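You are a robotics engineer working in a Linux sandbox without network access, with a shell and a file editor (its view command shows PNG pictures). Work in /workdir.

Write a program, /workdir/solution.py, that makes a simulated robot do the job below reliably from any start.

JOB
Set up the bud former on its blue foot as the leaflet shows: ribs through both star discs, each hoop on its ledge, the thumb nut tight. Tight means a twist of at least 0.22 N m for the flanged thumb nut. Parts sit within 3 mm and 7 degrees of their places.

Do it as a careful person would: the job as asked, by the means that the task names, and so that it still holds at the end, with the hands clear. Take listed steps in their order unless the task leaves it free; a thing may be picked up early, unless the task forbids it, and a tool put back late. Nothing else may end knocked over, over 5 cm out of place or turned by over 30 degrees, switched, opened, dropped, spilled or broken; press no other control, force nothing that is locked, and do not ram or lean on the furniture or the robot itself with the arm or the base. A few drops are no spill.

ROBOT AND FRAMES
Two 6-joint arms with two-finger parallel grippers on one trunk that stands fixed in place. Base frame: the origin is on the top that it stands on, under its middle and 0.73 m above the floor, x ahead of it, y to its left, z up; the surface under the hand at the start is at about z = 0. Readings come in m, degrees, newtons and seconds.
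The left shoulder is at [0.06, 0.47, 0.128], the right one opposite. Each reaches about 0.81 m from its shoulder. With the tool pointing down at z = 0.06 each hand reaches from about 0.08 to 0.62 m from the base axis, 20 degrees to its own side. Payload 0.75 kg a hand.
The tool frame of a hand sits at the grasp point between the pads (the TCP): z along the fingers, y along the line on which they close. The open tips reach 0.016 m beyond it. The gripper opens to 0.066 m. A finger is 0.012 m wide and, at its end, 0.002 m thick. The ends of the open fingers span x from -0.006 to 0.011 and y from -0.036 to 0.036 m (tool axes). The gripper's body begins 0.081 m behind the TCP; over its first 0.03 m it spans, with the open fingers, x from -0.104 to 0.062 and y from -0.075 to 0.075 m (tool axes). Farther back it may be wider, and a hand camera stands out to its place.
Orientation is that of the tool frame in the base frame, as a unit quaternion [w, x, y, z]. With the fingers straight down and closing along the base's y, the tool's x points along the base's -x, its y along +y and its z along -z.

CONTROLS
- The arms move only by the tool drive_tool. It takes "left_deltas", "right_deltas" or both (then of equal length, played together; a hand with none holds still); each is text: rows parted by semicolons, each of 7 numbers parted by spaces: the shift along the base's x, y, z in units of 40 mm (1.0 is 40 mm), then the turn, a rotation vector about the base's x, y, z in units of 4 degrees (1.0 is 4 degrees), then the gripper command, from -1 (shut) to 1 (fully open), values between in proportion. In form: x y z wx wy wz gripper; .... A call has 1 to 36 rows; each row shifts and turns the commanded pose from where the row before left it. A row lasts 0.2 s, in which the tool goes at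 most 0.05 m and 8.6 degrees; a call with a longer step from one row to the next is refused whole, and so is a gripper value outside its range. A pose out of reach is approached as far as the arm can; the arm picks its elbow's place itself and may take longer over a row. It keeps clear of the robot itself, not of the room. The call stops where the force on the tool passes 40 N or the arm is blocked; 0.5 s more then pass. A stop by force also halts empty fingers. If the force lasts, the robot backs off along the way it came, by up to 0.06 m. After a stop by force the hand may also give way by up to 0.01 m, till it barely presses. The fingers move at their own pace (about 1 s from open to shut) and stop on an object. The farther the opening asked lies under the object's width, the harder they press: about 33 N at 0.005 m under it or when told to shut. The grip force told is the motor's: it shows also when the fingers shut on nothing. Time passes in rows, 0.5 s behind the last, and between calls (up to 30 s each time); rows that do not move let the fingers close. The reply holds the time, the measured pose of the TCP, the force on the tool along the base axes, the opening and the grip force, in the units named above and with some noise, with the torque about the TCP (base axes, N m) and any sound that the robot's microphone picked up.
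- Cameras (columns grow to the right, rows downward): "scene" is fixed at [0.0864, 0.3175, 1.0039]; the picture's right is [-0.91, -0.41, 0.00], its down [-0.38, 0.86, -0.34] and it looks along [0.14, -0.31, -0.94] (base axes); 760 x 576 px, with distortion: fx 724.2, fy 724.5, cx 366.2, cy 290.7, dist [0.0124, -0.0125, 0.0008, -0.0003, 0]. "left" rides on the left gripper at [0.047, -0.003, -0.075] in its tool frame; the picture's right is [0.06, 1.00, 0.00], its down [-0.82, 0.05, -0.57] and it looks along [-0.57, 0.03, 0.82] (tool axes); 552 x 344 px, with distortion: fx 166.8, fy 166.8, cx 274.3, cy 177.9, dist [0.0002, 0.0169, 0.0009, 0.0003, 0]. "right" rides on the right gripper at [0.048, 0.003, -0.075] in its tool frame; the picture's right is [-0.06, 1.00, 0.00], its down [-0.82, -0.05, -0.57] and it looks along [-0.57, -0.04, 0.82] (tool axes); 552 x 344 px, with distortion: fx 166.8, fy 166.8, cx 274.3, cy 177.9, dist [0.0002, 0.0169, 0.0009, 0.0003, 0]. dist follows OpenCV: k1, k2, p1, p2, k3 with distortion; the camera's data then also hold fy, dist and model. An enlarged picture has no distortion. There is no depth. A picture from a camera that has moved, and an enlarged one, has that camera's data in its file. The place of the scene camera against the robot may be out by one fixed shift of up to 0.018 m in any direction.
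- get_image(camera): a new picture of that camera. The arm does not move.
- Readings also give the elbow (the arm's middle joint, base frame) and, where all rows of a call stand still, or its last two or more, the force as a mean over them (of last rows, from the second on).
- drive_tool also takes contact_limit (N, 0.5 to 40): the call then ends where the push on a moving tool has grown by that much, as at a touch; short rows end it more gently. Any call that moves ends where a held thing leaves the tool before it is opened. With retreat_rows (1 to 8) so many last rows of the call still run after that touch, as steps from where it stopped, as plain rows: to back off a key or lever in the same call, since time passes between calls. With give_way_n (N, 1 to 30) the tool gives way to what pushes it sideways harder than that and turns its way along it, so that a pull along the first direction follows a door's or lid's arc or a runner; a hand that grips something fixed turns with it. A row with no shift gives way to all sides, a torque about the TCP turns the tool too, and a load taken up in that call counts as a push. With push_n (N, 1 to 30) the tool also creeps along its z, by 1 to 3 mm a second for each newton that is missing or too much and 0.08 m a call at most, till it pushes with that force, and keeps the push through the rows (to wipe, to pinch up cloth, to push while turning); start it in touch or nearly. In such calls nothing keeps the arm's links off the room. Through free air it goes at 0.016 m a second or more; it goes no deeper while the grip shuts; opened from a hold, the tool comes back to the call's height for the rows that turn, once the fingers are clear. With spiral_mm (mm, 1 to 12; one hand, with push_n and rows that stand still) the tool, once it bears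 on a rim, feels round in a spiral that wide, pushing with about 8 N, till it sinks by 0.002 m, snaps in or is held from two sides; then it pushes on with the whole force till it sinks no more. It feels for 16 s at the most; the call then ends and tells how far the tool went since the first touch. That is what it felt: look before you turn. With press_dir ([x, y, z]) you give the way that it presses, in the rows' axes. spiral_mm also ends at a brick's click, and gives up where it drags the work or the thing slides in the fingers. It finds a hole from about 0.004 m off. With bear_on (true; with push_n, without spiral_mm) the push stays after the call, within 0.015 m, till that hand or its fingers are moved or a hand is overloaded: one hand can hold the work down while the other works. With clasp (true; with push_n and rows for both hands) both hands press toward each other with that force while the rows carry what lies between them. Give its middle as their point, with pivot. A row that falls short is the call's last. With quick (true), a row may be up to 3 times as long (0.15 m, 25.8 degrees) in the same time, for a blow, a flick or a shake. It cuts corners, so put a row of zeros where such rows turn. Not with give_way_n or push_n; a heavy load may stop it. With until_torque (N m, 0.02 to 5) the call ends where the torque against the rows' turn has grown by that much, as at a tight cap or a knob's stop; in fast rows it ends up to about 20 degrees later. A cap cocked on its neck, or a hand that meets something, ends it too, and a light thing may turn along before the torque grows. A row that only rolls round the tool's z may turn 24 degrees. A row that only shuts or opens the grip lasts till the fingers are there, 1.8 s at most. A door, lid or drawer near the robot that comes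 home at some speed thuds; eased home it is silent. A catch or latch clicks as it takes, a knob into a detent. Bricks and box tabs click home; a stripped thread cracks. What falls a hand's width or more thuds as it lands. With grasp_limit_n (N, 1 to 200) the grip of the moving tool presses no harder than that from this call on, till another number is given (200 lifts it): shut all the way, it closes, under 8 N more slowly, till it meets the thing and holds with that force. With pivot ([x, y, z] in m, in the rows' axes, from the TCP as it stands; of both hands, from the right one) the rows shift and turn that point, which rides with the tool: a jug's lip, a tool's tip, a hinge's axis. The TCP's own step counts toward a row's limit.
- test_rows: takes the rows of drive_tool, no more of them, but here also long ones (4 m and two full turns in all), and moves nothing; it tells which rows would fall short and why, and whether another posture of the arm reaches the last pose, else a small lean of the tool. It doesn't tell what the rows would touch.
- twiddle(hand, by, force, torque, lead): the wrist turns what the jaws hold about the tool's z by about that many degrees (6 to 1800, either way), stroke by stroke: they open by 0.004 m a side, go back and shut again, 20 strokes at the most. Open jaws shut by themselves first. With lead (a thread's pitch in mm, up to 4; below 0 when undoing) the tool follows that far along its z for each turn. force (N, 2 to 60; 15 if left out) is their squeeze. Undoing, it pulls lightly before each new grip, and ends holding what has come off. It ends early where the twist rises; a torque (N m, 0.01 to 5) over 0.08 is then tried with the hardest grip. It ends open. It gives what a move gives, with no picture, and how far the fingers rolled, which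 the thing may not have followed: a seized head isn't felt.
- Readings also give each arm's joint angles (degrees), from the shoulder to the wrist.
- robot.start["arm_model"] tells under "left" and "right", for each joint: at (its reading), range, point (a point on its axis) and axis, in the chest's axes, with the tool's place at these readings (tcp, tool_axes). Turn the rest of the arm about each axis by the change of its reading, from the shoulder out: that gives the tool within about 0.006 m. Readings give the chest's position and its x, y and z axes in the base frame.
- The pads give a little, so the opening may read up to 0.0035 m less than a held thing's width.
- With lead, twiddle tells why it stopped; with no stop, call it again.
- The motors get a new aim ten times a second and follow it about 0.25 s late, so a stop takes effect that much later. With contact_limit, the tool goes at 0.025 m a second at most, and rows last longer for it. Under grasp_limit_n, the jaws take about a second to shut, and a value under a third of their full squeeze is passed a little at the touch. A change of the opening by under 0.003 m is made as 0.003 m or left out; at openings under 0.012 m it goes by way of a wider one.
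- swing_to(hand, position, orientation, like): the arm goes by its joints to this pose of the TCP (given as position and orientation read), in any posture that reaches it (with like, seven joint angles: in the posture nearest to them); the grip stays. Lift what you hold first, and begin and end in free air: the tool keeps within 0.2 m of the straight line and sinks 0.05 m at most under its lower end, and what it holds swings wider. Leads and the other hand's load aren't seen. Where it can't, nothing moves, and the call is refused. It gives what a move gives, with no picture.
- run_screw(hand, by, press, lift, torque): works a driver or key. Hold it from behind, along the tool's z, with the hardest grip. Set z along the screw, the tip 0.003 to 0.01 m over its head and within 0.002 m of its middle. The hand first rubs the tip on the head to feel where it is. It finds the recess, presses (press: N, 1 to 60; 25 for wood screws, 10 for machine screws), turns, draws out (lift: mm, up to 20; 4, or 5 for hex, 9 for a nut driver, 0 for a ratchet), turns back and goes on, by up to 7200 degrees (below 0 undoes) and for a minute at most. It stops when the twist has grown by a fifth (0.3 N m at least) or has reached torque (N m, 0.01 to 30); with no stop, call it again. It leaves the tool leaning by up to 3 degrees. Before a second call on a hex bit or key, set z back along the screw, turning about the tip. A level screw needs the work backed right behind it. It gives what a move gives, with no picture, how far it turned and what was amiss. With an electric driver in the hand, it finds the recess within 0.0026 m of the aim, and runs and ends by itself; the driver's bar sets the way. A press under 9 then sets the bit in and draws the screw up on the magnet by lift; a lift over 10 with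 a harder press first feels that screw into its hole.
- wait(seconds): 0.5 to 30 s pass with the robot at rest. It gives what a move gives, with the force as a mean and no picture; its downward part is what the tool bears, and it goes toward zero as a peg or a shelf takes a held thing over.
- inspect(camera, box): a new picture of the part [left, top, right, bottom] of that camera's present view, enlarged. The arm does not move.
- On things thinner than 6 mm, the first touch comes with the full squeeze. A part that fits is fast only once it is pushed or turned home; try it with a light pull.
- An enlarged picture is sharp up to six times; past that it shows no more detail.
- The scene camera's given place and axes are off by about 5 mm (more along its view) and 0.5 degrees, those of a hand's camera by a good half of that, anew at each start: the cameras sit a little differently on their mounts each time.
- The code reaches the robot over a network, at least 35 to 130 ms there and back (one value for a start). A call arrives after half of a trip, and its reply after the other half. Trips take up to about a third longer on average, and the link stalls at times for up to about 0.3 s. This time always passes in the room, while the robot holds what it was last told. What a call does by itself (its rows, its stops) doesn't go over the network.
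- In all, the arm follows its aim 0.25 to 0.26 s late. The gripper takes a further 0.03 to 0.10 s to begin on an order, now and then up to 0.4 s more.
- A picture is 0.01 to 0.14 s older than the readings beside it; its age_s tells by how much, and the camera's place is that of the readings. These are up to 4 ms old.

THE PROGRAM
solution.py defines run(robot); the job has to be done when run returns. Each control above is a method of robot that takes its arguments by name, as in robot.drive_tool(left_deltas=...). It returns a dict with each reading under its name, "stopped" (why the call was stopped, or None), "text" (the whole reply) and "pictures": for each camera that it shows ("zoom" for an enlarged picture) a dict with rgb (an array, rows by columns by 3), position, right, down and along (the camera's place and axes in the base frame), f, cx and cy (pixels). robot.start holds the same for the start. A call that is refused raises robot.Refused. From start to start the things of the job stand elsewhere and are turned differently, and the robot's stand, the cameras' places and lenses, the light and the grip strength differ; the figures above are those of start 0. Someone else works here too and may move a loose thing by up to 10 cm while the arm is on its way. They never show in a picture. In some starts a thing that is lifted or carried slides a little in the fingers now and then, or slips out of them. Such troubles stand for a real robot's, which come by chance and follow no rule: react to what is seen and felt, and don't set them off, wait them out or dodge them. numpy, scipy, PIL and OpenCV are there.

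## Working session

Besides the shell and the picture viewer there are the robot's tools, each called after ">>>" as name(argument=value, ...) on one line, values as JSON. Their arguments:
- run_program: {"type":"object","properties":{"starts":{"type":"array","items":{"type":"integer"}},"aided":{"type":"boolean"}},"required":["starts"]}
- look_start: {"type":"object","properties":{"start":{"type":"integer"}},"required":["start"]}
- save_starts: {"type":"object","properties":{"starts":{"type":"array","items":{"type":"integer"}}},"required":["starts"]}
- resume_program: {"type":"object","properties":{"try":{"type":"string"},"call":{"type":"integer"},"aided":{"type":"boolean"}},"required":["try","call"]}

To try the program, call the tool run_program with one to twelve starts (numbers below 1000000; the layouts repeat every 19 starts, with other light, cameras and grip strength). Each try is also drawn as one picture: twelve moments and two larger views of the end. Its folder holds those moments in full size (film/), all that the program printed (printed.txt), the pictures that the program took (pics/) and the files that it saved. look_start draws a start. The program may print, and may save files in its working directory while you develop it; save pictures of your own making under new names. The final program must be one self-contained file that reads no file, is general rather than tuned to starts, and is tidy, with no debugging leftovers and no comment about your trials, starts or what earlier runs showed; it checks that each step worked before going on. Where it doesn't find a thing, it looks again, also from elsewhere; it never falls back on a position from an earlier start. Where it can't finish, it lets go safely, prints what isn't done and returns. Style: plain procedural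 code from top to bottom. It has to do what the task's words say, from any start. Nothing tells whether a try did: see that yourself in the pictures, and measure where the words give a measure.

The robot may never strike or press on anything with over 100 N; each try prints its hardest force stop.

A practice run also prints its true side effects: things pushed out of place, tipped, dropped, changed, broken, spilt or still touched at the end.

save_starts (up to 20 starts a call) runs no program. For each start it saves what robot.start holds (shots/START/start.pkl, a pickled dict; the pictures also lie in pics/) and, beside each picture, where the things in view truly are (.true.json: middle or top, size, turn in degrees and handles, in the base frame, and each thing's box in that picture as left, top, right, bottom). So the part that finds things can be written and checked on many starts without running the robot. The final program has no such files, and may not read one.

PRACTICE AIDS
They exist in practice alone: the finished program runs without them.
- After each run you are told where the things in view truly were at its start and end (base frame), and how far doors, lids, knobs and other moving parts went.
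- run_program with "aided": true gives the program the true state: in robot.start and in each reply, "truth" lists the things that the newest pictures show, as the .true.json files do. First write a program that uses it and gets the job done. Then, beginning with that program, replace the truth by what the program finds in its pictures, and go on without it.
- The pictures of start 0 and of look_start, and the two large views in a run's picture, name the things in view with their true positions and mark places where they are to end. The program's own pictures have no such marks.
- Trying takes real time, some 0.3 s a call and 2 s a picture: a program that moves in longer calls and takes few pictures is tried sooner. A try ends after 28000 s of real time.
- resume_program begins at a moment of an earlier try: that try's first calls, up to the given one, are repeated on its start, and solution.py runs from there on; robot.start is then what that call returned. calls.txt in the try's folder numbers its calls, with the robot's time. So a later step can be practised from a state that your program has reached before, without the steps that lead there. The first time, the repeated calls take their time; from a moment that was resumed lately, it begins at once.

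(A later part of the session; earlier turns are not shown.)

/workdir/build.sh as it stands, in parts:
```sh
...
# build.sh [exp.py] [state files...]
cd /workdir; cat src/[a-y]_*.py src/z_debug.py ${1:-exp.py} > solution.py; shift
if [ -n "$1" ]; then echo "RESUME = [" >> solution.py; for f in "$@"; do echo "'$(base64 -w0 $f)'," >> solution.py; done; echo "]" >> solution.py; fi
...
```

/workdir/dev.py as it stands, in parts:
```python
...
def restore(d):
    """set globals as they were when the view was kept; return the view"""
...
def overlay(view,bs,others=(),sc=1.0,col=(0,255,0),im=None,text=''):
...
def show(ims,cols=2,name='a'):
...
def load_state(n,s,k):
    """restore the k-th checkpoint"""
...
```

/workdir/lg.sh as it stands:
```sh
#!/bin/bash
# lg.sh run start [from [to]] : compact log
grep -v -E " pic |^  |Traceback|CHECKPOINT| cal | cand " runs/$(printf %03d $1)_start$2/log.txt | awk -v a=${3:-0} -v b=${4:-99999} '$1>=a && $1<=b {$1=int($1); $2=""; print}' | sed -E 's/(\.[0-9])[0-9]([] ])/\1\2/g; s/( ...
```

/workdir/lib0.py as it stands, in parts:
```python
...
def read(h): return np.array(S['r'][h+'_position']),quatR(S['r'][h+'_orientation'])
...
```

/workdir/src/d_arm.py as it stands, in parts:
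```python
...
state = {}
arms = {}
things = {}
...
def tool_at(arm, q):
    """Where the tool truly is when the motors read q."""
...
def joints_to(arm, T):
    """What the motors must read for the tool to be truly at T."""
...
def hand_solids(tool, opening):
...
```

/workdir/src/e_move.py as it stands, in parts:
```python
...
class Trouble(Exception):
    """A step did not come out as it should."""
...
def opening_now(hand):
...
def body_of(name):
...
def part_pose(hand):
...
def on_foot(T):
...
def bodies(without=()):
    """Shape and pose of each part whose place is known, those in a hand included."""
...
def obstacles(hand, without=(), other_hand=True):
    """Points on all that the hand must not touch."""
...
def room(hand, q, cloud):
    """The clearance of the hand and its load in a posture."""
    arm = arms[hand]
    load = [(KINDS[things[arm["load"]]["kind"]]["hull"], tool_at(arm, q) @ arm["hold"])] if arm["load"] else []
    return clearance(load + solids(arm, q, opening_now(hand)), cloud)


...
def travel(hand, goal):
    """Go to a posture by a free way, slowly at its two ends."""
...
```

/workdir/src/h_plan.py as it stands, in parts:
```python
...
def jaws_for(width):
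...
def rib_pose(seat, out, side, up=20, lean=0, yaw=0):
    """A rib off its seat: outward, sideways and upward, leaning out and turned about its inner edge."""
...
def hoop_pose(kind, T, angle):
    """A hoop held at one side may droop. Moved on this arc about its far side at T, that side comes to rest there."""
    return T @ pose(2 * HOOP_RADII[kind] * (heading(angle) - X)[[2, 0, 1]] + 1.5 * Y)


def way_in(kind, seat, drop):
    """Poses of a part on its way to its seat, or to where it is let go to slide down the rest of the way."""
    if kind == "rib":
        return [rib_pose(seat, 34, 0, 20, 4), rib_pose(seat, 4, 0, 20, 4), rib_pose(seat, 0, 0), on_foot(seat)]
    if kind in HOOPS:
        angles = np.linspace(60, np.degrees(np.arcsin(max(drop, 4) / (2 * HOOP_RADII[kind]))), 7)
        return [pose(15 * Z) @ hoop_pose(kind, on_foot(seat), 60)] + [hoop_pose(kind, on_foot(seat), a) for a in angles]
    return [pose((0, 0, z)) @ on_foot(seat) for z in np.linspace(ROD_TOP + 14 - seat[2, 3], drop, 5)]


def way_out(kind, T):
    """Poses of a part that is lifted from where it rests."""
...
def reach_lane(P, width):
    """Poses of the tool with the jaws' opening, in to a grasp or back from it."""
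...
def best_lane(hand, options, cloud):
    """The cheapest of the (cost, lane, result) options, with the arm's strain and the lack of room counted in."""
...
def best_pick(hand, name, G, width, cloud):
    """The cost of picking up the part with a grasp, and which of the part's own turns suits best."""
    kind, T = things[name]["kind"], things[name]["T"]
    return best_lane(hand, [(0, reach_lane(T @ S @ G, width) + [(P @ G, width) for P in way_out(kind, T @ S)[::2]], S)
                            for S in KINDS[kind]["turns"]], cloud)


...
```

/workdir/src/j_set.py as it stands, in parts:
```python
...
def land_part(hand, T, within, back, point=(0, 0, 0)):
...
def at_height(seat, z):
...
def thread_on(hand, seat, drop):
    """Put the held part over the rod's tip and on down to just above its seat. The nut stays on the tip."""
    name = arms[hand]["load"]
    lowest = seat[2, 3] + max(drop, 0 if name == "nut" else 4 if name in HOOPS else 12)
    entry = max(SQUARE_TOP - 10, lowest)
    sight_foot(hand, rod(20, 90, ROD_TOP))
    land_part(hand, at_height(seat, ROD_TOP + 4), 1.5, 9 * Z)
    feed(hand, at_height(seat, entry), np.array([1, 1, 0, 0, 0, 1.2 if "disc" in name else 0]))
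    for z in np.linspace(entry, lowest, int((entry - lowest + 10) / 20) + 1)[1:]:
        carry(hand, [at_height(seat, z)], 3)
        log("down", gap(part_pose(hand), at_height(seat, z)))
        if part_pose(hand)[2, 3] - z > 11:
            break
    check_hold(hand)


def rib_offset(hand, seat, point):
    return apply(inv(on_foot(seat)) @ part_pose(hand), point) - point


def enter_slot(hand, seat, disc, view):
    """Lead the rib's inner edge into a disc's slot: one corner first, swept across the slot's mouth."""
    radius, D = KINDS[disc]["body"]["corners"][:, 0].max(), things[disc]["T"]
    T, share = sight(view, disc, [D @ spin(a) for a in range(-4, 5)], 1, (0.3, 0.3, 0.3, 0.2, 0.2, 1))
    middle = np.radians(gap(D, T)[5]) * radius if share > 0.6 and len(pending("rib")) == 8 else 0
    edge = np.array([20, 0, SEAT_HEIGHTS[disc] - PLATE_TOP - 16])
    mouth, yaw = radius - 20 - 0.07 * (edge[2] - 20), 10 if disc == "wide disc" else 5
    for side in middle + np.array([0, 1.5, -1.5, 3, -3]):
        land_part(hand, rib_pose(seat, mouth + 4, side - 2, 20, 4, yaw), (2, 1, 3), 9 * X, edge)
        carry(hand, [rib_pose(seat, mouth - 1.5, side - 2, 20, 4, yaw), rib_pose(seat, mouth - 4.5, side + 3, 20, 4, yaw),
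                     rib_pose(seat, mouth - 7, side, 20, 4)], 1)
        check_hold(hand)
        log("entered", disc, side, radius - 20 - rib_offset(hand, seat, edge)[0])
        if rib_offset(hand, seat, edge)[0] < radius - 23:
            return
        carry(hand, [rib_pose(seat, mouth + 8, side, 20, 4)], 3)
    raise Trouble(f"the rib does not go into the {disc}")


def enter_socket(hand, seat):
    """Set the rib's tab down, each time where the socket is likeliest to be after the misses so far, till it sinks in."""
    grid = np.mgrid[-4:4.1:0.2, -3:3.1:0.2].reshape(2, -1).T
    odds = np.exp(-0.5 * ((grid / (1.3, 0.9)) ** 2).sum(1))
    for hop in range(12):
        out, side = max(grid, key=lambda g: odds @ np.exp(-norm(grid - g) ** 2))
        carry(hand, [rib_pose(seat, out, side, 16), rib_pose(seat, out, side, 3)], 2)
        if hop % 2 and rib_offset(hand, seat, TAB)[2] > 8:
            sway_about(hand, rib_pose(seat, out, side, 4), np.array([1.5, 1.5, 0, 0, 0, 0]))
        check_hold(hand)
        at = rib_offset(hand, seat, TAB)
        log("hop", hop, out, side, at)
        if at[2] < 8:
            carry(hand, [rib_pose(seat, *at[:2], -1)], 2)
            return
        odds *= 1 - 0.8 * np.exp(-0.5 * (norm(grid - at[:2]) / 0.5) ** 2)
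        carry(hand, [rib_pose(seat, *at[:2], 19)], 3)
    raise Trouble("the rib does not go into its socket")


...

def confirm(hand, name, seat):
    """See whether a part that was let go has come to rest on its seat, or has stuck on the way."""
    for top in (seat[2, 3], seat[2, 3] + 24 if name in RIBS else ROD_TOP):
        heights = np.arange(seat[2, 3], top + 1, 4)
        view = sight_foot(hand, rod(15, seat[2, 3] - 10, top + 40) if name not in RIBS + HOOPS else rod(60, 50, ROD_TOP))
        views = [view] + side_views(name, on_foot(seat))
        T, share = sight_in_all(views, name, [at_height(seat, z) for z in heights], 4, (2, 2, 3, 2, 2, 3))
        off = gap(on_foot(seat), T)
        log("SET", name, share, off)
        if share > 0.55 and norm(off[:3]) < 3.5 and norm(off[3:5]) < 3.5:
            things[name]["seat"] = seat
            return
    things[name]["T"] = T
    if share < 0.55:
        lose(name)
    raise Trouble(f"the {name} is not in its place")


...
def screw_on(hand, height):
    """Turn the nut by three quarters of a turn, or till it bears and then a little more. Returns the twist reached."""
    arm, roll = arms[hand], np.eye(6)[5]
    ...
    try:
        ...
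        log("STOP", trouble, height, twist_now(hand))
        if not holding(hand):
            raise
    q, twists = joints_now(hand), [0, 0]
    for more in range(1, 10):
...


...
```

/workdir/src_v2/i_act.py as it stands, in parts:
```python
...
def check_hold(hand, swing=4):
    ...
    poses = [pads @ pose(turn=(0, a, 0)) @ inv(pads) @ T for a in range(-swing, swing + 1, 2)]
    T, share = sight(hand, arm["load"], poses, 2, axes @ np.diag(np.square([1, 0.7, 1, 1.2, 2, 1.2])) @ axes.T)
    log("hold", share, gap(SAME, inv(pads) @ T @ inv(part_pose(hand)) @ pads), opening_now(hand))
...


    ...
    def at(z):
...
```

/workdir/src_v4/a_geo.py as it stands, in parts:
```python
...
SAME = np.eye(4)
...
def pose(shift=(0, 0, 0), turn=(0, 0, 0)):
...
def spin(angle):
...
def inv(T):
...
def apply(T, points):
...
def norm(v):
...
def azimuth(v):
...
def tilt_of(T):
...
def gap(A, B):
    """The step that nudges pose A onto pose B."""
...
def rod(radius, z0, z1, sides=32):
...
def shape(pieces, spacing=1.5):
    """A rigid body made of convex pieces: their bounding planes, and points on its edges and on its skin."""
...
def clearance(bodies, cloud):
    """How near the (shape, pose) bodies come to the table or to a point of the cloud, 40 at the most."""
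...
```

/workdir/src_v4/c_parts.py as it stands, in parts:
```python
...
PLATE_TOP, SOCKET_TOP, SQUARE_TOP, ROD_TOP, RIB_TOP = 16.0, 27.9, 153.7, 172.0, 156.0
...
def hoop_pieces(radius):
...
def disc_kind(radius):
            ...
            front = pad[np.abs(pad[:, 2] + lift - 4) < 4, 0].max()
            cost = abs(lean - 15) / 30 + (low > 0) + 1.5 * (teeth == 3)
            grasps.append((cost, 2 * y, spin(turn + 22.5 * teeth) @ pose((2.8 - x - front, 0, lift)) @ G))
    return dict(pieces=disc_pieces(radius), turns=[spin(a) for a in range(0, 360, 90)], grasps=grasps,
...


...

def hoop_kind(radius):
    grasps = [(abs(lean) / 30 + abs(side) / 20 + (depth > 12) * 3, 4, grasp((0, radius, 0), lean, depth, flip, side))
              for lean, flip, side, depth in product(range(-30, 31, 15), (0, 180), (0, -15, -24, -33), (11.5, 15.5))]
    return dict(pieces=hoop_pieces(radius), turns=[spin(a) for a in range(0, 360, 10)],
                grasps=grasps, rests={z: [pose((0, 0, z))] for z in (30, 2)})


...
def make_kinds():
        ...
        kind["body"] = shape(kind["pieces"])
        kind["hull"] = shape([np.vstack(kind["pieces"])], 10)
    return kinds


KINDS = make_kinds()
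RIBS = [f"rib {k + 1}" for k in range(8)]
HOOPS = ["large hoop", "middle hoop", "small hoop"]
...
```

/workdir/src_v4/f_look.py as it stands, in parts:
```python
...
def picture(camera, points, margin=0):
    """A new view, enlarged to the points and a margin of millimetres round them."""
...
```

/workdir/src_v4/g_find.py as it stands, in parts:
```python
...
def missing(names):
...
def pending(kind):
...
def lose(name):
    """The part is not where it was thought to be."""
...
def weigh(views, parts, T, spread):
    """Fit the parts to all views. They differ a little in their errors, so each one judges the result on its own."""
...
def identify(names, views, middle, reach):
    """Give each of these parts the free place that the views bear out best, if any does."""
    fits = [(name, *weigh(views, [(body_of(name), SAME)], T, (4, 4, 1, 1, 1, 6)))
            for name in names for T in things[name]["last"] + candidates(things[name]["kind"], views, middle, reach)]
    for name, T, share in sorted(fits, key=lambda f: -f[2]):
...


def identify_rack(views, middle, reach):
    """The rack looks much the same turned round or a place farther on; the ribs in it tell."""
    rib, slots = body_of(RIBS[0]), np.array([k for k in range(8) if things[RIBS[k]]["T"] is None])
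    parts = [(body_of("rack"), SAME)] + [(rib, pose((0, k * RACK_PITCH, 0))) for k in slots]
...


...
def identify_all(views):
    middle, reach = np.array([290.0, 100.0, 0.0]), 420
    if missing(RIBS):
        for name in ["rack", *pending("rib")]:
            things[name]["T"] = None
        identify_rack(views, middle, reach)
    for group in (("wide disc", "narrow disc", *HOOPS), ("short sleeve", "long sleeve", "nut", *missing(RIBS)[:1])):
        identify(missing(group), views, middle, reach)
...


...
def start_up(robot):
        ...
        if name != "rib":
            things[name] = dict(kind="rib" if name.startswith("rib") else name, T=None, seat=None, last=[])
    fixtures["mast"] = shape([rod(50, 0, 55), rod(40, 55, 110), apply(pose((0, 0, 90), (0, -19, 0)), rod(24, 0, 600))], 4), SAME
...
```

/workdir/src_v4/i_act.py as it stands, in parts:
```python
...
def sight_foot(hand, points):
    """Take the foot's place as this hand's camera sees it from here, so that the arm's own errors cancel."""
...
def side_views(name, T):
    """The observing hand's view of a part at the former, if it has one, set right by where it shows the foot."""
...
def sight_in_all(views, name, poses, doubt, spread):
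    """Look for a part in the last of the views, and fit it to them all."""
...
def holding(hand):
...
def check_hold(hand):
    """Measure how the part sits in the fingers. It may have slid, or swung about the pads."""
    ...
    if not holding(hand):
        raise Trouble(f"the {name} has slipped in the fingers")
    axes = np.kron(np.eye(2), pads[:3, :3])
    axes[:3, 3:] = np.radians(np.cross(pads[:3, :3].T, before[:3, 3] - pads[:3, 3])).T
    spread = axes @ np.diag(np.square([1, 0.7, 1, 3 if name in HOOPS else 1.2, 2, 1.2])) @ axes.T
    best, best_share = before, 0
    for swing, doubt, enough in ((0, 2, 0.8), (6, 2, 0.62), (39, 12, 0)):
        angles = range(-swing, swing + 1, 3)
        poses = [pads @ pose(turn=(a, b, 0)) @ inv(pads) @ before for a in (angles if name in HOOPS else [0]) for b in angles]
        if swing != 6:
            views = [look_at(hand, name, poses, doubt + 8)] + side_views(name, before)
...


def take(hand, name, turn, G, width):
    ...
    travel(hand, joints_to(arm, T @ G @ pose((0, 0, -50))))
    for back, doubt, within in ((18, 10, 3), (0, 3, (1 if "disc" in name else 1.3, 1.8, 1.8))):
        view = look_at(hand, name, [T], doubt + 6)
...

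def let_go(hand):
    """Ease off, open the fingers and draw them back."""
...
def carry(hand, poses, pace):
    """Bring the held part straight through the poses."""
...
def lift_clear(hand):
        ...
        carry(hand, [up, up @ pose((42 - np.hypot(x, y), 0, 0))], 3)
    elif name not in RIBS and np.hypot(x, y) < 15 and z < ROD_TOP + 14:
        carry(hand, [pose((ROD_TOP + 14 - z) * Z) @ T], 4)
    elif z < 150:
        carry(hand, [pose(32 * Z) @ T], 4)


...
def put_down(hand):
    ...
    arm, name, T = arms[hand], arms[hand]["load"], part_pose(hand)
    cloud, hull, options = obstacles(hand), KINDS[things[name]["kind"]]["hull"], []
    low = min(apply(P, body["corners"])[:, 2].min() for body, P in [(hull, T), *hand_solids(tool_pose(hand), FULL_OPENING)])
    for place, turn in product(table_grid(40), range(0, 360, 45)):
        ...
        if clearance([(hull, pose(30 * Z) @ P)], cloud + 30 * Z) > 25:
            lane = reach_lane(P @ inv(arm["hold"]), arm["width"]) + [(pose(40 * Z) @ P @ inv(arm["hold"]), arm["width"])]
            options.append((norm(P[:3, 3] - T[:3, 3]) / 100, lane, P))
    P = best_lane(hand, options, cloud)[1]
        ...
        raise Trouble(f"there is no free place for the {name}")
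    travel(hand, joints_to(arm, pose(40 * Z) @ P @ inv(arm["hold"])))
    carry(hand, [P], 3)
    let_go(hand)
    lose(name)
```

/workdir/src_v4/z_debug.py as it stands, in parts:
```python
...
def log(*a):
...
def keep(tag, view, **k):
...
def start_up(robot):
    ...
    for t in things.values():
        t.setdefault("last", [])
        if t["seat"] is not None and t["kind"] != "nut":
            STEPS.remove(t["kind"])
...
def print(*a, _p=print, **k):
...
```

```bash
cd /workdir && ./lg.sh 27 2 1155 1445; cat dev.py
```

```text
1155 foot 0.7 [-0.4 0.8 1.5 0.0 0.2 -0.1]
1155 foot 0.7 [-0.4 -0.7 -1.8 -0.0 -0. -0.0]
1155 SET rib 1 0.9 [0.1 0.3 0.4 0.0 -0.2 -0.1]
1155 PLAN large hoop right 2.2 width 4 lean 15.0 [2.5 72.4 11.1]
1183 see large hoop 0.7 [-0.1 -1.3 1.1 0.3 -0.7 0.4]
1187 land [0.0 0.6 -0.6] [0.0 -0.0 0.0]
1187 see large hoop 0.7 [-0.2 0.5 -0.1 -0.7 0.1 0.0]
1189 land [0.5 -0.0 0.3] [0.1 -0.0 0.0]
1190 shut 3.4 25.3 [0.3 -0.3 0.1 -0.1 0.0 -0.0]
1193 hold 0 0.3 [0.6 0.3 0.4 -0.2 -0.4 1.0] 3.4
1193 hold 6 0.4 [0.9 0.6 0.4 5.4 6.6 1.3] 3.4
1193 hold 39 0.8 [0.9 -0.0 -0.5 -14.1 0.1 1.6] 3.4
1193 PLACE large hoop right drop 0 113.63
1209 hold 0 0.3 [0.2 -0.1 0.1 -0.3 -2.4 0.8] 3.0
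1209 hold 6 0.3 [0.4 -0.1 0.0 -0.0 -6.0 0.6] 3.0
1209 hold 39 0.7 [0.7 -0.0 0.9 -18.3 24.8 0.9] 3.0
1209 foot 0.5 [-1.7 -0.9 -0.2 -0.1 0.1 1.0]
1218 land [0.7 -0.1 -0.2] [0.1 0.0 0.0]
1218 feed 32.3 [-0.5 0.6 -32.3 -0.1 -0.0 -0.0] [0.4 2.7 -1.6]
1220 feed 23.7 [-0.2 -1.1 -23.7 0.2 0.0 -0.0] [0.2 2.8 -1.1]
1222 feed 13.6 [0.6 -0.0 -13.6 0.2 -0.2 -0.0] [0.5 2.2 -0.2]
1224 feed 4.3 [0.1 -0.4 -4.3 0.5 0.1 -0.2] [-0.4 4.7 -1.3]
1226 feed -4.8 [-0.6 0.3 4.8 0.5 -0.1 0.1] [2.5 3. -2.3]
1228 down [0.2 -0.7 -0.6 -0. 0.1 -0.0]
1231 down [-0.3 0.3 0.5 -0.1 -0.1 0.2]
1234 down [1.5 -0.8 -0.1 -0.0 0.0 -0.2]
1234 hold 0 0.5 [0.8 1.5 0.5 -3.2 2.2 0.5] 2.7
1234 hold 6 0.4 [0.8 -0.0 0.7 8.3 4.4 -0.0] 2.7
1234 hold 39 0.6 [0.2 0.8 -0.0 -17.3 -5.6 0.5] 2.7
1246 foot 0.8 [1.8 0.3 -0.1 0.0 -0.2 -1.7]
1246 SET large hoop 0.7 [0.6 -0.1 -0.0 -0.8 0.4 -0.1]
1246 PLAN middle hoop right 3.0 width 4 lean 15.0 [2.5 59.4 11.1]
1266 see middle hoop 0.7 [0.8 0.0 0.9 0.0 -0.1 -0.1]
1269 land [0.5 -0.3 0.3] [0.0 -0.1 -0.2]
1269 see middle hoop 0.7 [0.2 -0.2 0.0 0.0 -0.2 -0.0]
1272 land [-0.3 -1.3 0.5] [0.0 -0.1 0.0]
1273 shut 2.7 24.6 [-0.9 1.2 0.1 -0.0 0.1 -0.0]
1276 hold 0 0.6 [-0.3 1.0 0.0 0.1 0.3 -0.5] 2.7
1276 hold 6 0.7 [-0.0 -0.1 0.8 -0.0 -0.5 -0.3] 2.7
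1276 PLACE middle hoop right drop 16 157.94
1284 hold 0 0.6 [0.6 -1.2 -0.2 -0.5 -0.8 1.1] 2.7
1284 hold 6 0.6 [0.6 -1.2 -0.2 -0.5 -0.8 1.1] 2.7
1284 foot 0.6 [-0.4 -0.2 -0.4 -0.2 0.2 -0.3]
1287 land [-0.5 -0.4 -1.2] [0.2 -0.1 -0.0]
1287 feed 33.6 [0.5 -0.3 -33.6 -0.2 0.1 0.0] [1.3 2.1 -0.7]
1288 feed 25.4 [-0.7 0.9 -25.4 0.0 0.0 0.0] [0.7 -0.4 -1.8]
1290 feed 17.5 [1.3 0.1 -17.5 0.2 -0.1 -0.1] [-4.4 -4.8 -6.3]
1292 feed 9.8 [-0.8 -0.9 -9.8 0.1 0.0 -0.2] [5.5 8.1 2.9]
1294 feed 4.2 [0.2 -1.5 -4.2 -0.0 0.1 -0.1] [3.1 4.7 2.6]
1296 feed -2.5 [1.0 -0.6 2.5 -0.0 -0.1 -0.1] [-0.6 1. -3.8]
1298 down [-0.1 -1.6 -0.3 -0. -0.1 -0.0]
1298 hold 0 0.6 [-0.0 -0.1 0.1 0.6 -2.5 -0.0] 2.7
1298 hold 6 0.7 [-0.1 -0.0 0.2 -2.7 -0.3 -0.4] 2.7
1305 foot 0.7 [-0.2 -0.0 0.1 0.0 0. 0.3]
1305 SET middle hoop 0.8 [0.2 0.3 -0.2 -0.2 -1.2 -0.6]
1305 PLAN small hoop right 3.6 width 4 lean 0.0 [2.5 40.5 11.5]
1320 see small hoop 0.2 [2.3 8.5 3.4 0.1 -0. 0.0]
1320 PRINT Mishap: the small hoop is not where it was
1325 refoot 0.8 [0.2 0.4 0.6 0.0 -0.0 0.0]
1337 PLAN small hoop right 3.9 width 4 lean 0.0 [2.5 40.5 11.5]
1354 see small hoop 0.7 [-0.0 -1.3 -0.0 -0.0 -0.2 -0.0]
1358 land [-0.4 1.0 0.7] [0.1 -0.0 0.0]
1358 see small hoop 0.6 [0.0 -0.0 0.6 -0.3 0.0 -0.0]
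1360 land [0.1 -1.0 -0.0] [0.1 -0.0 -0.0]
1361 shut 3.4 25.7 [0.7 0.4 -0.2 -0.1 0.0 0.0]
1364 hold 0 0.7 [0.6 -0.3 -0.5 -1.0 0.5 0.5] 3.4
1364 hold 6 0.7 [0.9 0.7 0.5 0.4 0.4 0.9] 3.4
1364 PLACE small hoop right drop 16 157.99
1376 hold 0 0.6 [-0.5 -0.3 0.2 0.4 -1.4 -0.2] 3.0
1376 hold 6 0.7 [-0.3 -0.1 0.1 0.3 1.9 -0.0] 3.0
1376 foot 0.5 [-0.4 0.4 -0.4 -0.3 0.1 -0.2]
1378 land [0.3 0.0 0.9] [-0.3 -0.1 0.2]
1378 feed 21.5 [-0.4 0.0 -21.5 0.3 0.1 -0.2] [0.7 0. -2.8]
1380 feed 13.7 [0.2 -0.6 -13.7 -0.0 -0.0 0.0] [-0.9 -2.8 -3.5]
1382 feed 6.5 [0.4 -0.0 -6.5 0.0 0.1 0.0] [-3.7 -8.5 -5.5]
1384 feed -0.8 [0.4 -0.3 0.8 -0.0 -0.0 -0.0] [2.7 4.8 0.3]
1384 hold 0 0.6 [0.2 -0.3 -0.1 -0.2 2. 0.2] 3.0
1384 hold 6 0.6 [0.1 -0.2 0.2 0.0 2.8 0.3] 3.0
1391 foot 0.7 [0.9 -0.1 1.8 0.3 -0.1 -0.0]
1391 SET small hoop 0.8 [0.3 0.8 -1.2 0.0 0.1 0.1]
1391 PLAN nut right 3.1 width 29 lean 0.0 [2.4 0.6 23.]
1404 see nut 0.9 [0.2 -0.8 1.5 0.0 -0.2 -1.1]
1408 land [0.1 0.3 -0.6] [-0.0 -0.0 0.0]
1408 see nut 0.9 [0.1 0.2 -0.1 0.0 -0.1 -0.4]
1410 land [0.0 -0.6 0.5] [-0.4 0.1 0.0]
1411 shut 28.9 25.3 [0.0 0.2 -0.9 0.1 -0.1 -0.0]
1414 hold 0 0.9 [0.1 0.4 -3.8 -0.0 0.1 0.0] 28.9
1414 PLACE nut right drop 0 150.15
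1426 hold 0 0.8 [-0.5 -2.1 -0.2 -0.1 -0.1 -0.3] 28.9
1426 foot 0.6 [-0.6 0.1 -0.5 -0.2 0.0 -0.1]
1428 land [1.4 0.2 0.7] [-0.1 0.0 0.0]
1428 feed 11.7 [-1.3 0.5 -11.7 0.1 -0.0 -0.0] [4.9 6.5 1.1]
1430 feed 0.2 [-0.1 0.1 -0.2 0.3 0.0 0.0] [-1.1 -3. -14.3]
1430 hold 0 0.8 [-0.0 0.2 0.0 -0.0 -0.2 -0.2] 28.9
1436 foot 0.6 [-0.7 -0.1 -2.5 0.1 -0.0 0.5]
1436 SET nut 0.9 [0.7 0.1 2.4 -0.1 0.3 0.0]
1442 foot 0.6 [0.5 0.2 2.7 0.1 0.0 -0.3]
1442 NUT 0.9 [-0.4 -0.1 163.0 -0.3 -0.1 150.4]
import pickle,glob,sys,time,os,json
for f in sorted(glob.glob('/workdir/src/[a-y]_*.py')): exec(compile(open(f).read(),f,'exec'))
np.set_printoptions(precision=2,suppress=True,linewidth=200)
QUIET=[False]
def log(*a):
    if not QUIET[0]: print(*[round(float(x), 2) if isinstance(x, (float, np.floating)) else x for x in a])
def keep(*a,**k): pass
def rundir(n,s='*'): return glob.glob('/workdir/runs/%03d_*start%s'%(n,s))[0]
def views(n,s='*'):
    out=[None]
    with open(rundir(n,s)+'/views.pkl','rb') as f:
        while True:
            try: out.append(pickle.load(f))
            except Exception: return out
def restore(d):
    """set globals as they were when the view was kept; return the view"""
    things.clear(); things.update({n:dict(t) for n,t in d['things'].items()}); arms.update({h:dict(a) for h,a in d['arms'].items()}); state['readings']=d['readings']
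    for n,T in d['fixtures'].items():
        if n in fixtures: fixtures[n]=(fixtures[n][0],T)
        elif n=='leaflet': fixtures[n]=(LEAFLET,T)
    v=make_view(dict(rgb=cv2.imdecode(d['png'],1),right=X,down=Y,along=Z,position=(0,0,0),f=1,cx=0,cy=0))
    v.update({k:d[k] for k in ('T','f','centre','dist','q') if k in d})
    cam=min(arms,key=lambda h:norm(tool_pose(h)[:3,3]-v['T'][:3,3])) if 'q' in d else 'scene'; v['camera']=cam
    v['fingers']=[b for hand in arms for b in solids(arms[hand], joints_now(hand), opening_now(hand))[:2 if hand == cam else 4]]
    return v
def overlay(view,bs,others=(),sc=1.0,col=(0,255,0),im=None,text=''):
    if im is None: im=cv2.resize(view['rgb'],None,fx=sc,fy=sc,interpolation=cv2.INTER_CUBIC if sc>1 else cv2.INTER_AREA)
    if len(bs):
        p,a=seen_edges(view,bs,others,1500)
        for u,v in (project(view,p)+0.5)*sc-0.5: cv2.circle(im,(int(u*16),int(v*16)),9,col,-1,cv2.LINE_AA,4)
    if text: cv2.putText(im,text,(4,14),0,0.5,(0,0,0),3,cv2.LINE_AA); cv2.putText(im,text,(4,14),0,0.5,(255,255,0),1,cv2.LINE_AA)
    return im
def show(ims,cols=2,name='a'):
    h=max(i.shape[0] for i in ims);w=max(i.shape[1] for i in ims)
    g=np.zeros((h*((len(ims)+cols-1)//cols),w*cols,3),np.uint8)
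    for k,i in enumerate(ims): g[(k//cols)*h:(k//cols)*h+i.shape[0],(k%cols)*w:(k%cols)*w+i.shape[1]]=i
    cv2.imwrite(f'/workdir/v/{name}.png',g[...,::-1])
def back(view,uv,z):
    d=view['T'][:3,:3]@np.r_[(np.array(uv)-view['centre'])/view['f'],1]; e=view['T'][:3,3]
    return e+d*(z-e[2])/d[2]
class Mock:
    """kinematic stand-in: rows move the pose exactly"""
    def __init__(s,n):
        s.start=pickle.load(open(f'/workdir/shots/{n}/start.pkl','rb')); s.r={k:v for k,v in s.start.items() if k!='pictures'}; s.rows=0
    def drive_tool(s,**k):
        for h in('left','right'):
            for row in k.get(h+'_deltas','').split(';') if h+'_deltas' in k else ():
                v=np.array(row.split(),float); assert norm(v[:3])*40<=50 and norm(v[3:6])*4<=8.6,row
                w,x,y,z=s.r[h+'_orientation']; q=(Rotation.from_rotvec(v[3:6]*4,degrees=True)*Rotation.from_quat([x,y,z,w])).as_quat()
                s.r[h+'_orientation']=[q[3],*q[:3]]; s.r[h+'_position']=np.array(s.r[h+'_position'])+v[:3]*0.04; s.r[h+'_grip_width']=(v[6]+1)*0.033; s.r['clock']+=0.2
        s.r['clock']+=0.6
        return dict(s.r)

NAMES={'short sleeve':'short sleeve','long sleeve':'long sleeve','wide star disc':'wide disc','narrow star disc':'narrow disc','large former hoop':'large hoop','middle former hoop':'middle hoop','small former hoop':'small hoop','flanged thumb nut':'nut'}
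def truth(s):
    """true poses of layout s"""
    out={}; ribs={}
    for f in glob.glob(f'/workdir/shots/{s%19}/pics/*.true.json'):
        for t in json.load(open(f))['things']:
            c=np.array(t['centre'])*1000
            if t['name']=='plywood rib': ribs[round(c[0])]=(c,t['yaw']); continue
            n=NAMES[t['name']]; H=KINDS[n]['body']['middle'][2]
            out[n]=pose(c,(0,0,t['yaw']))@(pose(turn=(0,90,0)) if 'sleeve' in n and c[2]<13 else SAME)@pose((0,0,-H))
            if 'sleeve' in n and c[2]<13: out[n]=pose(c,(0,0,-8))@spin(90+0)@pose(turn=(0,90,0))@pose((0,0,-H)) 
    c,yaw=ribs[min(ribs)]; out['rack']=R=pose(c,(0,0,yaw))@pose((-46,0,-70))
    for k in range(8): out[f'rib {k+1}']=R@pose((0,36*k,0))
    return out
def load_state(n,s,k):
    """restore the k-th checkpoint"""
    import zlib
    fs=sorted(glob.glob(rundir(n,s)+'/state_*.pkl'),key=lambda f:int(f.split('_')[-1][:-4]))
    d=pickle.loads(zlib.decompress(open(fs[k],'rb').read()))
    for a,b in ((state,'state'),(arms,'arms'),(things,'things'),(fixtures,'fixtures')): a.clear(); a.update(d[b])
    return fs[k]
```

```bash
cd /workdir && python3 - <<'EOF'
def sub(path, old, new, count=1):
    s = open(path).read()
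    assert s.count(old) >= 1, (path, old)
    open(path, "w").write(s.replace(old, new, count))

sub("src/c_parts.py", '''    return dict(pieces=hoop_pieces(radius), turns=[spin(a) for a in range(0, 360, 10)],
                grasps=grasps, rests={z: [pose((0, 0, z))] for z in (30, 2)})
''', '''    drooped = [apply(pose(radius * Y, a * X) @ pose(-radius * Y), rod(radius + 1.6, -1.6, 1.6)) for a in (0, 25, 50)]
    return dict(pieces=hoop_pieces(radius), turns=[spin(a) for a in range(0, 360, 10)], radius=radius,
                grasps=grasps, rests={z: [pose((0, 0, z))] for z in (30, 2)}, carried=shape([np.vstack(drooped)], 10))
''')
sub("src/c_parts.py", '''def hoop_kind(radius):
''', '''def hoop_kind(radius):
    """A hoop is held by its wire, about which its weight may turn it."""
''')
sub("src/c_parts.py", '''        kind["hull"] = shape([np.vstack(kind["pieces"])], 10)
''', '''        kind["hull"] = shape([np.vstack(kind["pieces"])], 10)
        kind.setdefault("carried", kind["hull"])
''')
sub("src/e_move.py", '''["kind"]]["hull"], tool_at(arm, q)''', '''["kind"]]["carried"], tool_at(arm, q)''')
sub("src/h_plan.py", "2 * HOOP_RADII[kind] * (heading", '2 * KINDS[kind]["radius"] * (heading')
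sub("src/h_plan.py", "(2 * HOOP_RADII[kind])", '(2 * KINDS[kind]["radius"])')

sub("src/c_parts.py", "cost = abs(lean - 15) / 30 + (low > 0)", "cost = abs(lean - 25) / 15 + (low > 0)")
sub("src/c_parts.py", "pose((2.8 - x - front, 0, lift))", "pose((3.4 - x - front, 0, lift))")

sub("src/i_act.py", '''        raise Trouble(f"the {name} has slipped in the fingers")
''', '''        raise Trouble(f"the {name} has slipped in the fingers")
    if name in HOOPS:
        return
''')
sub("src/i_act.py", "[1, 0.7, 1, 3 if name in HOOPS else 1.2, 2, 1.2]", "[1, 0.7, 1, 1.2, 2, 1.2]")
sub("src/i_act.py", '''        angles = range(-swing, swing + 1, 3)
        poses = [pads @ pose(turn=(a, b, 0)) @ inv(pads) @ before for a in (angles if name in HOOPS else [0]) for b in angles]
''', '''        poses = [pads @ pose(turn=a * Y) @ inv(pads) @ before for a in range(-swing, swing + 1, 3)]
''')
sub("src/i_act.py", '(0, 3, (1 if "disc" in name else 1.3, 1.8, 1.8))', '(0, 3, (0.9, 1, 1.8) if "disc" in name else (1.3, 1.8, 1.8))')
sub("src/i_act.py", '''    if not holding(hand):
        raise Trouble(f"the fingers missed the {name}")
    hold =''', '''    things[name]["touched"] = True
    if not holding(hand):
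        lose(name)
        raise Trouble(f"the fingers missed the {name}")
    hold =''')
sub("src/i_act.py", '''    elif name not in RIBS and np.hypot(x, y) < 15 and z < ROD_TOP + 14:
        carry(hand, [pose((ROD_TOP + 14 - z) * Z) @ T], 4)
    elif z < 150:
        carry(hand, [pose(32 * Z) @ T], 4)
''', '''    elif name not in RIBS + HOOPS and np.hypot(x, y) < 15 and z < ROD_TOP + 14:
        carry(hand, [pose((ROD_TOP + 14 - z) * Z) @ T], 4)
    elif z < ROD_TOP:
        carry(hand, [P for P in way_out(things[name]["kind"], T) if P[2, 3] < ROD_TOP + 50], 4)
''')
sub("src/i_act.py", '''    cloud, hull, options = obstacles(hand), KINDS[things[name]["kind"]]["hull"], []
''', '''    kind, cloud, options = things[name]["kind"], obstacles(hand), []
    hull, G = KINDS[kind]["hull"], inv(arm["hold"])
''')
sub("src/i_act.py", '''            lane = reach_lane(P @ inv(arm["hold"]), arm["width"]) + [(pose(40 * Z) @ P @ inv(arm["hold"]), arm["width"])]
''', '''            lane = reach_lane(P @ G, arm["width"]) + [(way_out(kind, P)[-1] @ G, arm["width"])]
''')
sub("src/i_act.py", '''    travel(hand, joints_to(arm, pose(40 * Z) @ P @ inv(arm["hold"])))
    carry(hand, [P], 3)
''', '''    travel(hand, joints_to(arm, way_out(kind, P)[-1] @ G))
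    carry(hand, way_out(kind, P)[-2::-1] + [P], 3)
''')
sub("src/h_plan.py", "for P in way_out(kind, T @ S)[::2]], S)", "for P in way_out(kind, T @ S)[::-2]], S)")

sub("src/g_find.py", "T=None, seat=None, last=[])", "T=None, seat=None, last=[], touched=False)")
sub("src/g_find.py", '''    if missing(RIBS):
        for name in ["rack", *pending("rib")]:
            things[name]["T"] = None
        identify_rack(views, middle, reach)
''', '''    racked = [name for name in RIBS if not things[name]["touched"]]
    if missing(racked):
        for name in ["rack", *racked]:
            things[name]["T"] = None
        identify_rack(views, middle, reach)
''')
sub("src/g_find.py", 'np.array([k for k in range(8) if things[RIBS[k]]["T"] is None])', 'np.array([k for k in range(8) if not things[RIBS[k]]["touched"]])')
sub("src/z_debug.py", '''        t.setdefault("last", [])
''', '''        t.setdefault("last", []); t.setdefault("touched", t["seat"] is not None)
''')

sub("src/j_set.py", 'max(drop, 0 if name == "nut" else 4 if name in HOOPS else 12)', 'max(drop, 0 if name == "nut" else 12)')
sub("src/j_set.py", '''def rib_offset(hand''', '''def lay_hoop(hand, seat, drop):
    """Lower the held hoop over the ribs, its far side first."""
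    name = arms[hand]["load"]
    sight_foot(hand, rod(50, 90, ROD_TOP))
    carry(hand, way_in(name, seat, drop)[1:4], 4)
    sight_foot(hand, rod(60, 70, ROD_TOP))
    land_part(hand, way_in(name, seat, drop)[3], 1.2, (0, -6, 7), KINDS[name]["radius"] * Y)
    carry(hand, way_in(name, seat, drop)[4:], 3)
    log("laid", gap(part_pose(hand), way_in(name, seat, drop)[-1]), opening_now(hand), np.array(state["readings"][hand + "_contact_force"]))
    keep("laid", picture("scene", [things["foot"]["T"][:3, 3] + 80 * Z], 130))


def rib_offset(hand''')
sub("src/j_set.py", '''        else:
            check_hold(hand)
            thread_on(hand, seat, drop)
''', '''        else:
            check_hold(hand)
            (lay_hoop if name in HOOPS else thread_on)(hand, seat, drop)
''')
sub("src/j_set.py", '''    for side in middle + np.array([0, 1.5, -1.5, 3, -3]):
        land_part(hand, rib_pose(seat, mouth + 4, side - 2, 20, 4, yaw), (2, 1, 3), 9 * X, edge)
        carry(hand, [rib_pose(seat, mouth - 1.5, side - 2, 20, 4, yaw), rib_pose(seat, mouth - 4.5, side + 3, 20, 4, yaw),
                     rib_pose(seat, mouth - 7, side, 20, 4)], 1)
''', '''    lanes = [(0, [(rib_pose(seat, mouth, 0, 20, 4, way * yaw) @ inv(arms[hand]["hold"]), 6)], way) for way in (1, -1)]
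    way = best_lane(hand, lanes, obstacles(hand))[1] or 1
    for side in middle + np.array([0, 1.5, -1.5, 3, -3]):
        sweep = [rib_pose(seat, mouth + out, side + way * across, 20, 4, way * yaw) for out, across in ((4, -2), (-1.5, -2), (-4.5, 3))]
        land_part(hand, sweep[0], (2, 1, 3), 9 * X, edge)
        carry(hand, sweep[1:] + [rib_pose(seat, mouth - 7, side, 20, 4)], 1)
''')
sub("src/j_set.py", 'log("entered", disc, side, radius', 'log("entered", disc, side, way, radius')
sub("src/j_set.py", '''    odds = np.exp(-0.5 * ((grid / (1.3, 0.9)) ** 2).sum(1))
    for hop in range(12):
        out, side = max(grid, key=lambda g: odds @ np.exp(-norm(grid - g) ** 2))
''', '''    odds, drift = np.exp(-0.5 * ((grid / (1.3, 0.9)) ** 2).sum(1)), np.zeros(2)
    for hop in range(12):
        out, side = max(grid, key=lambda g: odds @ np.exp(-norm(grid - g) ** 2)) - drift
''')
sub("src/j_set.py", '''        if at[2] < 8:
            carry(hand, [rib_pose(seat, *at[:2], -1)], 2)
            return
''', '''        if norm(at[:2]) > 8:
            break
        if at[2] < 8:
            carry(hand, [rib_pose(seat, *at[:2], -1)], 2)
            return
        drift += (at[:2] - (out, side) - drift) / 2
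''')
EOF
cat > t39.py <<'EOF'
from dev import *
for n in ('wide disc','narrow disc'):
    b=KINDS[n]['body']; cloud=np.vstack([b['points'],b['skin']])+1000*Z
    for c,w,G in KINDS[n]['grasps']:
        if abs(G[:3,3][1])>0 and c<1.4 and G[2,0]>0 and azimuth(G[:3,3])%360<230:
            print(n,round(c,2),round(w,1),round(180-tilt_of(G)),[round(clearance(hand_solids(pose(1000*Z)@G@pose((0,0,-back)),o)[:2],cloud),1) for o,back in ((jaws_for(w),0),(jaws_for(w),5),(w+6,0),(w,0))])
EOF
python3 t39.py
```

```text
wide disc 1.0 54.4 10 [np.float64(1.5), np.float64(2.4), np.float64(1.4), np.float64(0.1)]
wide disc 0.33 54.4 20 [np.float64(1.3), np.float64(2.8), np.float64(1.3), np.float64(0.1)]
wide disc 1.33 54.4 20 [np.float64(1.3), np.float64(2.8), np.float64(1.3), np.float64(0.0)]
wide disc 0.33 54.4 30 [np.float64(1.3), np.float64(3.5), np.float64(1.3), np.float64(0.1)]
wide disc 1.33 54.4 30 [np.float64(1.5), np.float64(4.5), np.float64(1.5), np.float64(0.1)]
wide disc 1.0 54.4 40 [np.float64(1.2), np.float64(3.9), np.float64(1.2), np.float64(0.1)]
narrow disc 1.0 41.6 10 [np.float64(2.1), np.float64(2.4), np.float64(1.4), np.float64(0.1)]
narrow disc 0.33 41.6 20 [np.float64(2.0), np.float64(2.9), np.float64(1.3), np.float64(0.1)]
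narrow disc 1.33 41.6 20 [np.float64(2.0), np.float64(2.8), np.float64(1.4), np.float64(0.0)]
narrow disc 0.33 41.6 30 [np.float64(2.0), np.float64(3.5), np.float64(1.3), np.float64(0.1)]
narrow disc 1.33 41.6 30 [np.float64(2.0), np.float64(4.5), np.float64(1.5), np.float64(0.0)]
narrow disc 1.0 41.6 40 [np.float64(2.0), np.float64(3.9), np.float64(1.3), np.float64(0.1)]
```

```bash
cd /workdir && python3 - <<'EOF'
def sub(path, old, new, count=1):
    s = open(path).read()
    assert s.count(old) >= 1, (path, old)
    open(path, "w").write(s.replace(old, new, count))
sub("src/c_parts.py", "pose((3.4 - x - front, 0, lift))", "pose((3.2 - x - front, 0, lift))")
sub("src/i_act.py", '''        if share < 0.55:
            lose(name)
''', '''        if share < 0.55:
            let_go(hand)
            lose(name)
''')
sub("src/i_act.py", '''    if not holding(hand):
        lose(name)
''', '''    if not holding(hand):
        let_go(hand)
        lose(name)
''')
sub("src/j_set.py", '''def confirm(hand, name, seat):
    """See whether a part that was let go has come to rest on its seat, or has stuck on the way."""
    for top in (seat[2, 3], seat[2, 3] + 24 if name in RIBS else ROD_TOP):
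        heights = np.arange(seat[2, 3], top + 1, 4)
        view = sight_foot(hand, rod(15, seat[2, 3] - 10, top + 40) if name not in RIBS + HOOPS else rod(60, 50, ROD_TOP))
        views = [view] + side_views(name, on_foot(seat))
        T, share = sight_in_all(views, name, [at_height(seat, z) for z in heights], 4, (2, 2, 3, 2, 2, 3))
''', '''def stuck_poses(name, seat):
    """Poses in which a part may hang on the former short of its seat, in the foot's frame."""
    if name in HOOPS:
        return [pose(z * Z) @ seat @ spin(a) @ pose(turn=tilt * X)
                for z, a, tilt in product((0, 12, 24), range(0, 360, 30), (7, 14, 21, 28))]
    return [pose(z * Z) @ seat for z in np.arange(0, 25 if name in RIBS else ROD_TOP + 1 - seat[2, 3], 4)]


def confirm(hand, name, seat):
    """See whether a part that was let go has come to rest on its seat, or has stuck on the way."""
    for poses, doubt in (([seat], 4), ([seat, *stuck_poses(name, seat)], 10 if name in HOOPS else 4)):
        frame = rod(60, 50, ROD_TOP) if name in RIBS + HOOPS else rod(15, seat[2, 3] - 10, poses[-1][2, 3] + 40)
        views = [sight_foot(hand, frame)] + side_views(name, on_foot(seat))
        T, share = sight_in_all(views, name, [on_foot(P) for P in poses], doubt, (2, 2, 3, 2, 2, 3))
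''')
EOF
grep -n -E "pic .*(sight|mishap)" runs/027_start9/log.txt | awk '$2>1190 && $2<1200'; grep -n -E "pic .*(sight|mishap)" runs/027_start13/log.txt | awk '{split($1,a,":"); if (a[2]>1575 && a[2]<1580) print}';  grep -n -E "pic .*(sight|mishap)" runs/027_start9/log.txt | awk '{split($1,a,":"); if (a[2]>1190 && a[2]<1200) print}'
```

```text
852:1577.7 3440 pic 292 sight 0.31 large hoop
856:1577.7 3442 pic 294 sight 0.5 large hoop
859:1577.7 3444 pic 295 mishap 
787:1193.5 2756 pic 266 sight 0.24 large hoop
791:1193.5 2757 pic 268 sight 0.52 large hoop
794:1193.5 2760 pic 269 mishap 
```

```bash
cd /workdir && cat > t40.py <<'EOF'
from dev import *
ims=[]
for s,k in ((9,268),(13,294)):
    load_state(27,s,0); V=views(27,s); v=restore(V[k]); name='large hoop'
    seat=pose((0,0,73))@spin(22.5); t=time.time()
    T,share=sight_in_all([v],name,[on_foot(P) for P in [seat,*stuck_poses(name,seat)]],10,(2,2,3,2,2,3))
    print(s,share,gap(on_foot(seat),T),time.time()-t)
    ims.append(overlay(v,[(body_of(name),T)],bodies([name]),1.3))
    v=restore(V[k+1]); ims.append(overlay(v,[],(),0.9))
show(ims,2)
EOF
python3 t40.py
```

```text
9 0.7209302325581395 [ 5.91  1.62  9.38  9.73 13.17 60.26] 0.9168322086334229
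13 0.37037037037037035 [  4.6   -3.07   5.85  29.85 -11.74 -87.31] 0.9068539142608643
```

View /workdir/v/a.png

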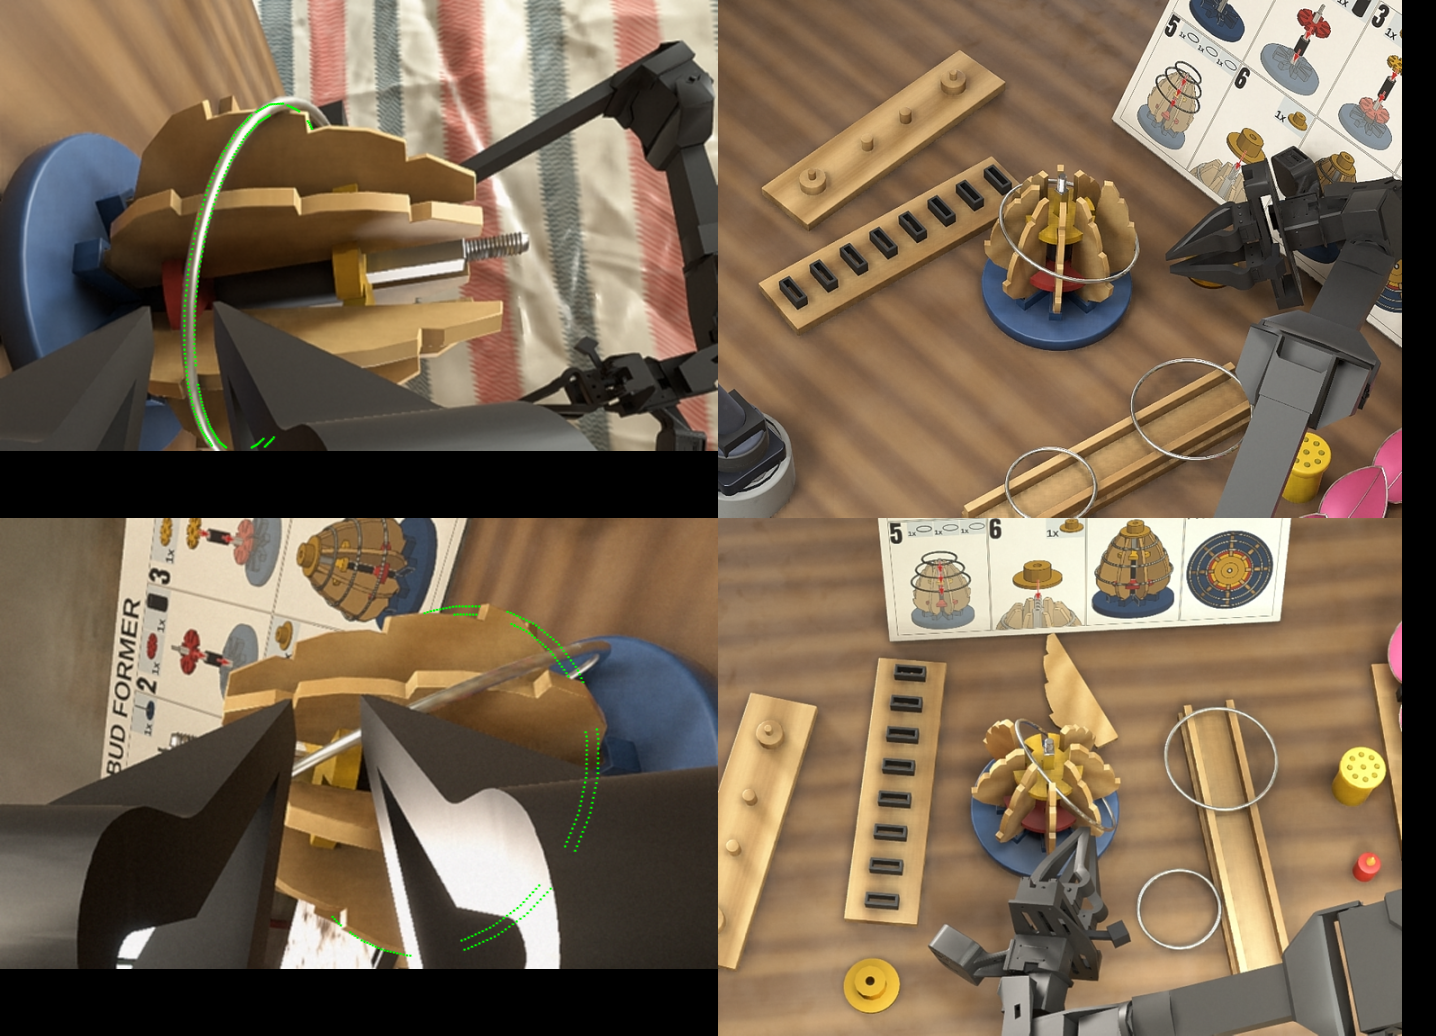

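```bash
cd /workdir && python3 - <<'EOF'
def sub(path, old, new, count=1):
    s = open(path).read()
    assert s.count(old) >= 1, (path, old)
    open(path, "w").write(s.replace(old, new, count))
sub("src/j_set.py", "product((0, 12, 24), range(0, 360, 30), (7, 14, 21, 28))]", "product((0, 15, 30), range(0, 360, 20), range(8, 60, 8))]")
sub("src/g_find.py", '''    fits = [(name, *weigh(views, [(body_of(name), SAME)], T, (4, 4, 1, 1, 1, 6)))
''', '''    fits = [(name, *weigh(views, [(body_of(name), SAME)], T, (6, 6, 10, 12, 12, 6) if things[name]["touched"] else (4, 4, 1, 1, 1, 6)))
''')
EOF
python3 t40.py; grep -E "pic .*survey|cand|PRINT|rack" runs/027_start0/log.txt | awk '$1>1015 && $1<1150' | cut -c1-120; cat t35.py
```

```text
9 0.6504424778761062 [ 5.73  1.06 10.91 10.8  13.63 58.82] 2.2416274547576904
13 0.4594594594594595 [ -0.55  -0.67  11.29   5.83  37.33 115.69] 2.239830255508423
1017.9 2329 PRINT Mishap: the rib 8 is not in its place
1037.4 2361 pic 125 survey 
1041.8 2368 pic 126 survey 
1046.2 2376 pic 127 survey 
1046.2 2377 cand rib 8 [201.53   7.1    3.57] 0.5
1046.2 2377 cand rib 8 [548.2   94.51   3.16] 0.5
1046.2 2377 cand rib 8 [548.14  28.82   3.05] 0.46
1046.2 2377 cand rib 8 [187.57 118.23   3.1 ] 0.3
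1046.2 2377 cand rib 8 [323.48 -30.45  17.02] 0.29
1059.6 2397 pic 128 survey 
1064.0 2404 pic 129 survey 
1067.8 2409 pic 130 survey 
1072.5 2415 pic 131 survey 
1076.9 2421 pic 132 survey 
1081.0 2427 pic 133 survey 
1092.3 2440 pic 134 survey 
1096.6 2446 pic 135 survey 
1100.8 2453 pic 136 survey 
1105.0 2459 pic 137 survey 
1108.9 2464 pic 138 survey 
1113.3 2472 pic 139 survey 
1113.3 2478 rack [0.32 0.33 0.81 0.78 0.78 0.51 0.45 0.83 0.77 0.42 0.59 0.36]
from dev import *
import dev
CAND=[]
def lg(*a): CAND.append(a)
dev.log=lg
def load(n,s):
    fixtures.clear(); start_up(Mock(int(s)%19)); V=views(n,s); vs=[restore(d) for d in V[1:] if d['tag']=='survey']
    for v in vs: v['T']=eye_pose(arms[v['camera']],v['q'],arms[v['camera']]['cal'])
    fixtures.pop("unseen",0)
    return vs
if __name__=='__main__':
  for s in sys.argv[1:]:
    CAND.clear(); vs=load(26,s); tr=truth(int(s)); t0=time.time()
    refine_leaflet(vs); identify_all(vs); out=[]
    for n,t in things.items():
        if n in tr and (not n.startswith('rib') or n=='rib 1'):
            if n=='rack': continue
            m=body_of(n)['middle']
            if t['T'] is None: out.append(n+' NONE'); continue
            e=norm(apply(t['T'],m)-apply(tr[n],m))
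            if n=='rib 1': e=min(norm(apply(t['T'],m)-apply(tr[k],m)) for k in ('rib 1','rib 8'))
            sh=[c[3] for c in CAND if c[0]=='cand' and c[1]==n]+[0,0]
            out.append('%s %.0f (%.2f %.2f)'%(n[0]+n.split()[-1][:2],e,sh[0],sh[1]))
    print(s,' '.join(out),[c[1][[1,2,9,10]] for c in CAND if c[0]=='rack'][0],[round(float(c[3]),2) for c in CAND if c[0]=='leaflet' and len(c)>3],round(time.time()-t0),flush=True)
    pickle.dump(dict(things=dict(things),fixtures=dict(fixtures),arms=dict(arms)),open(f'v/worldb{s}.pkl','wb'))
```

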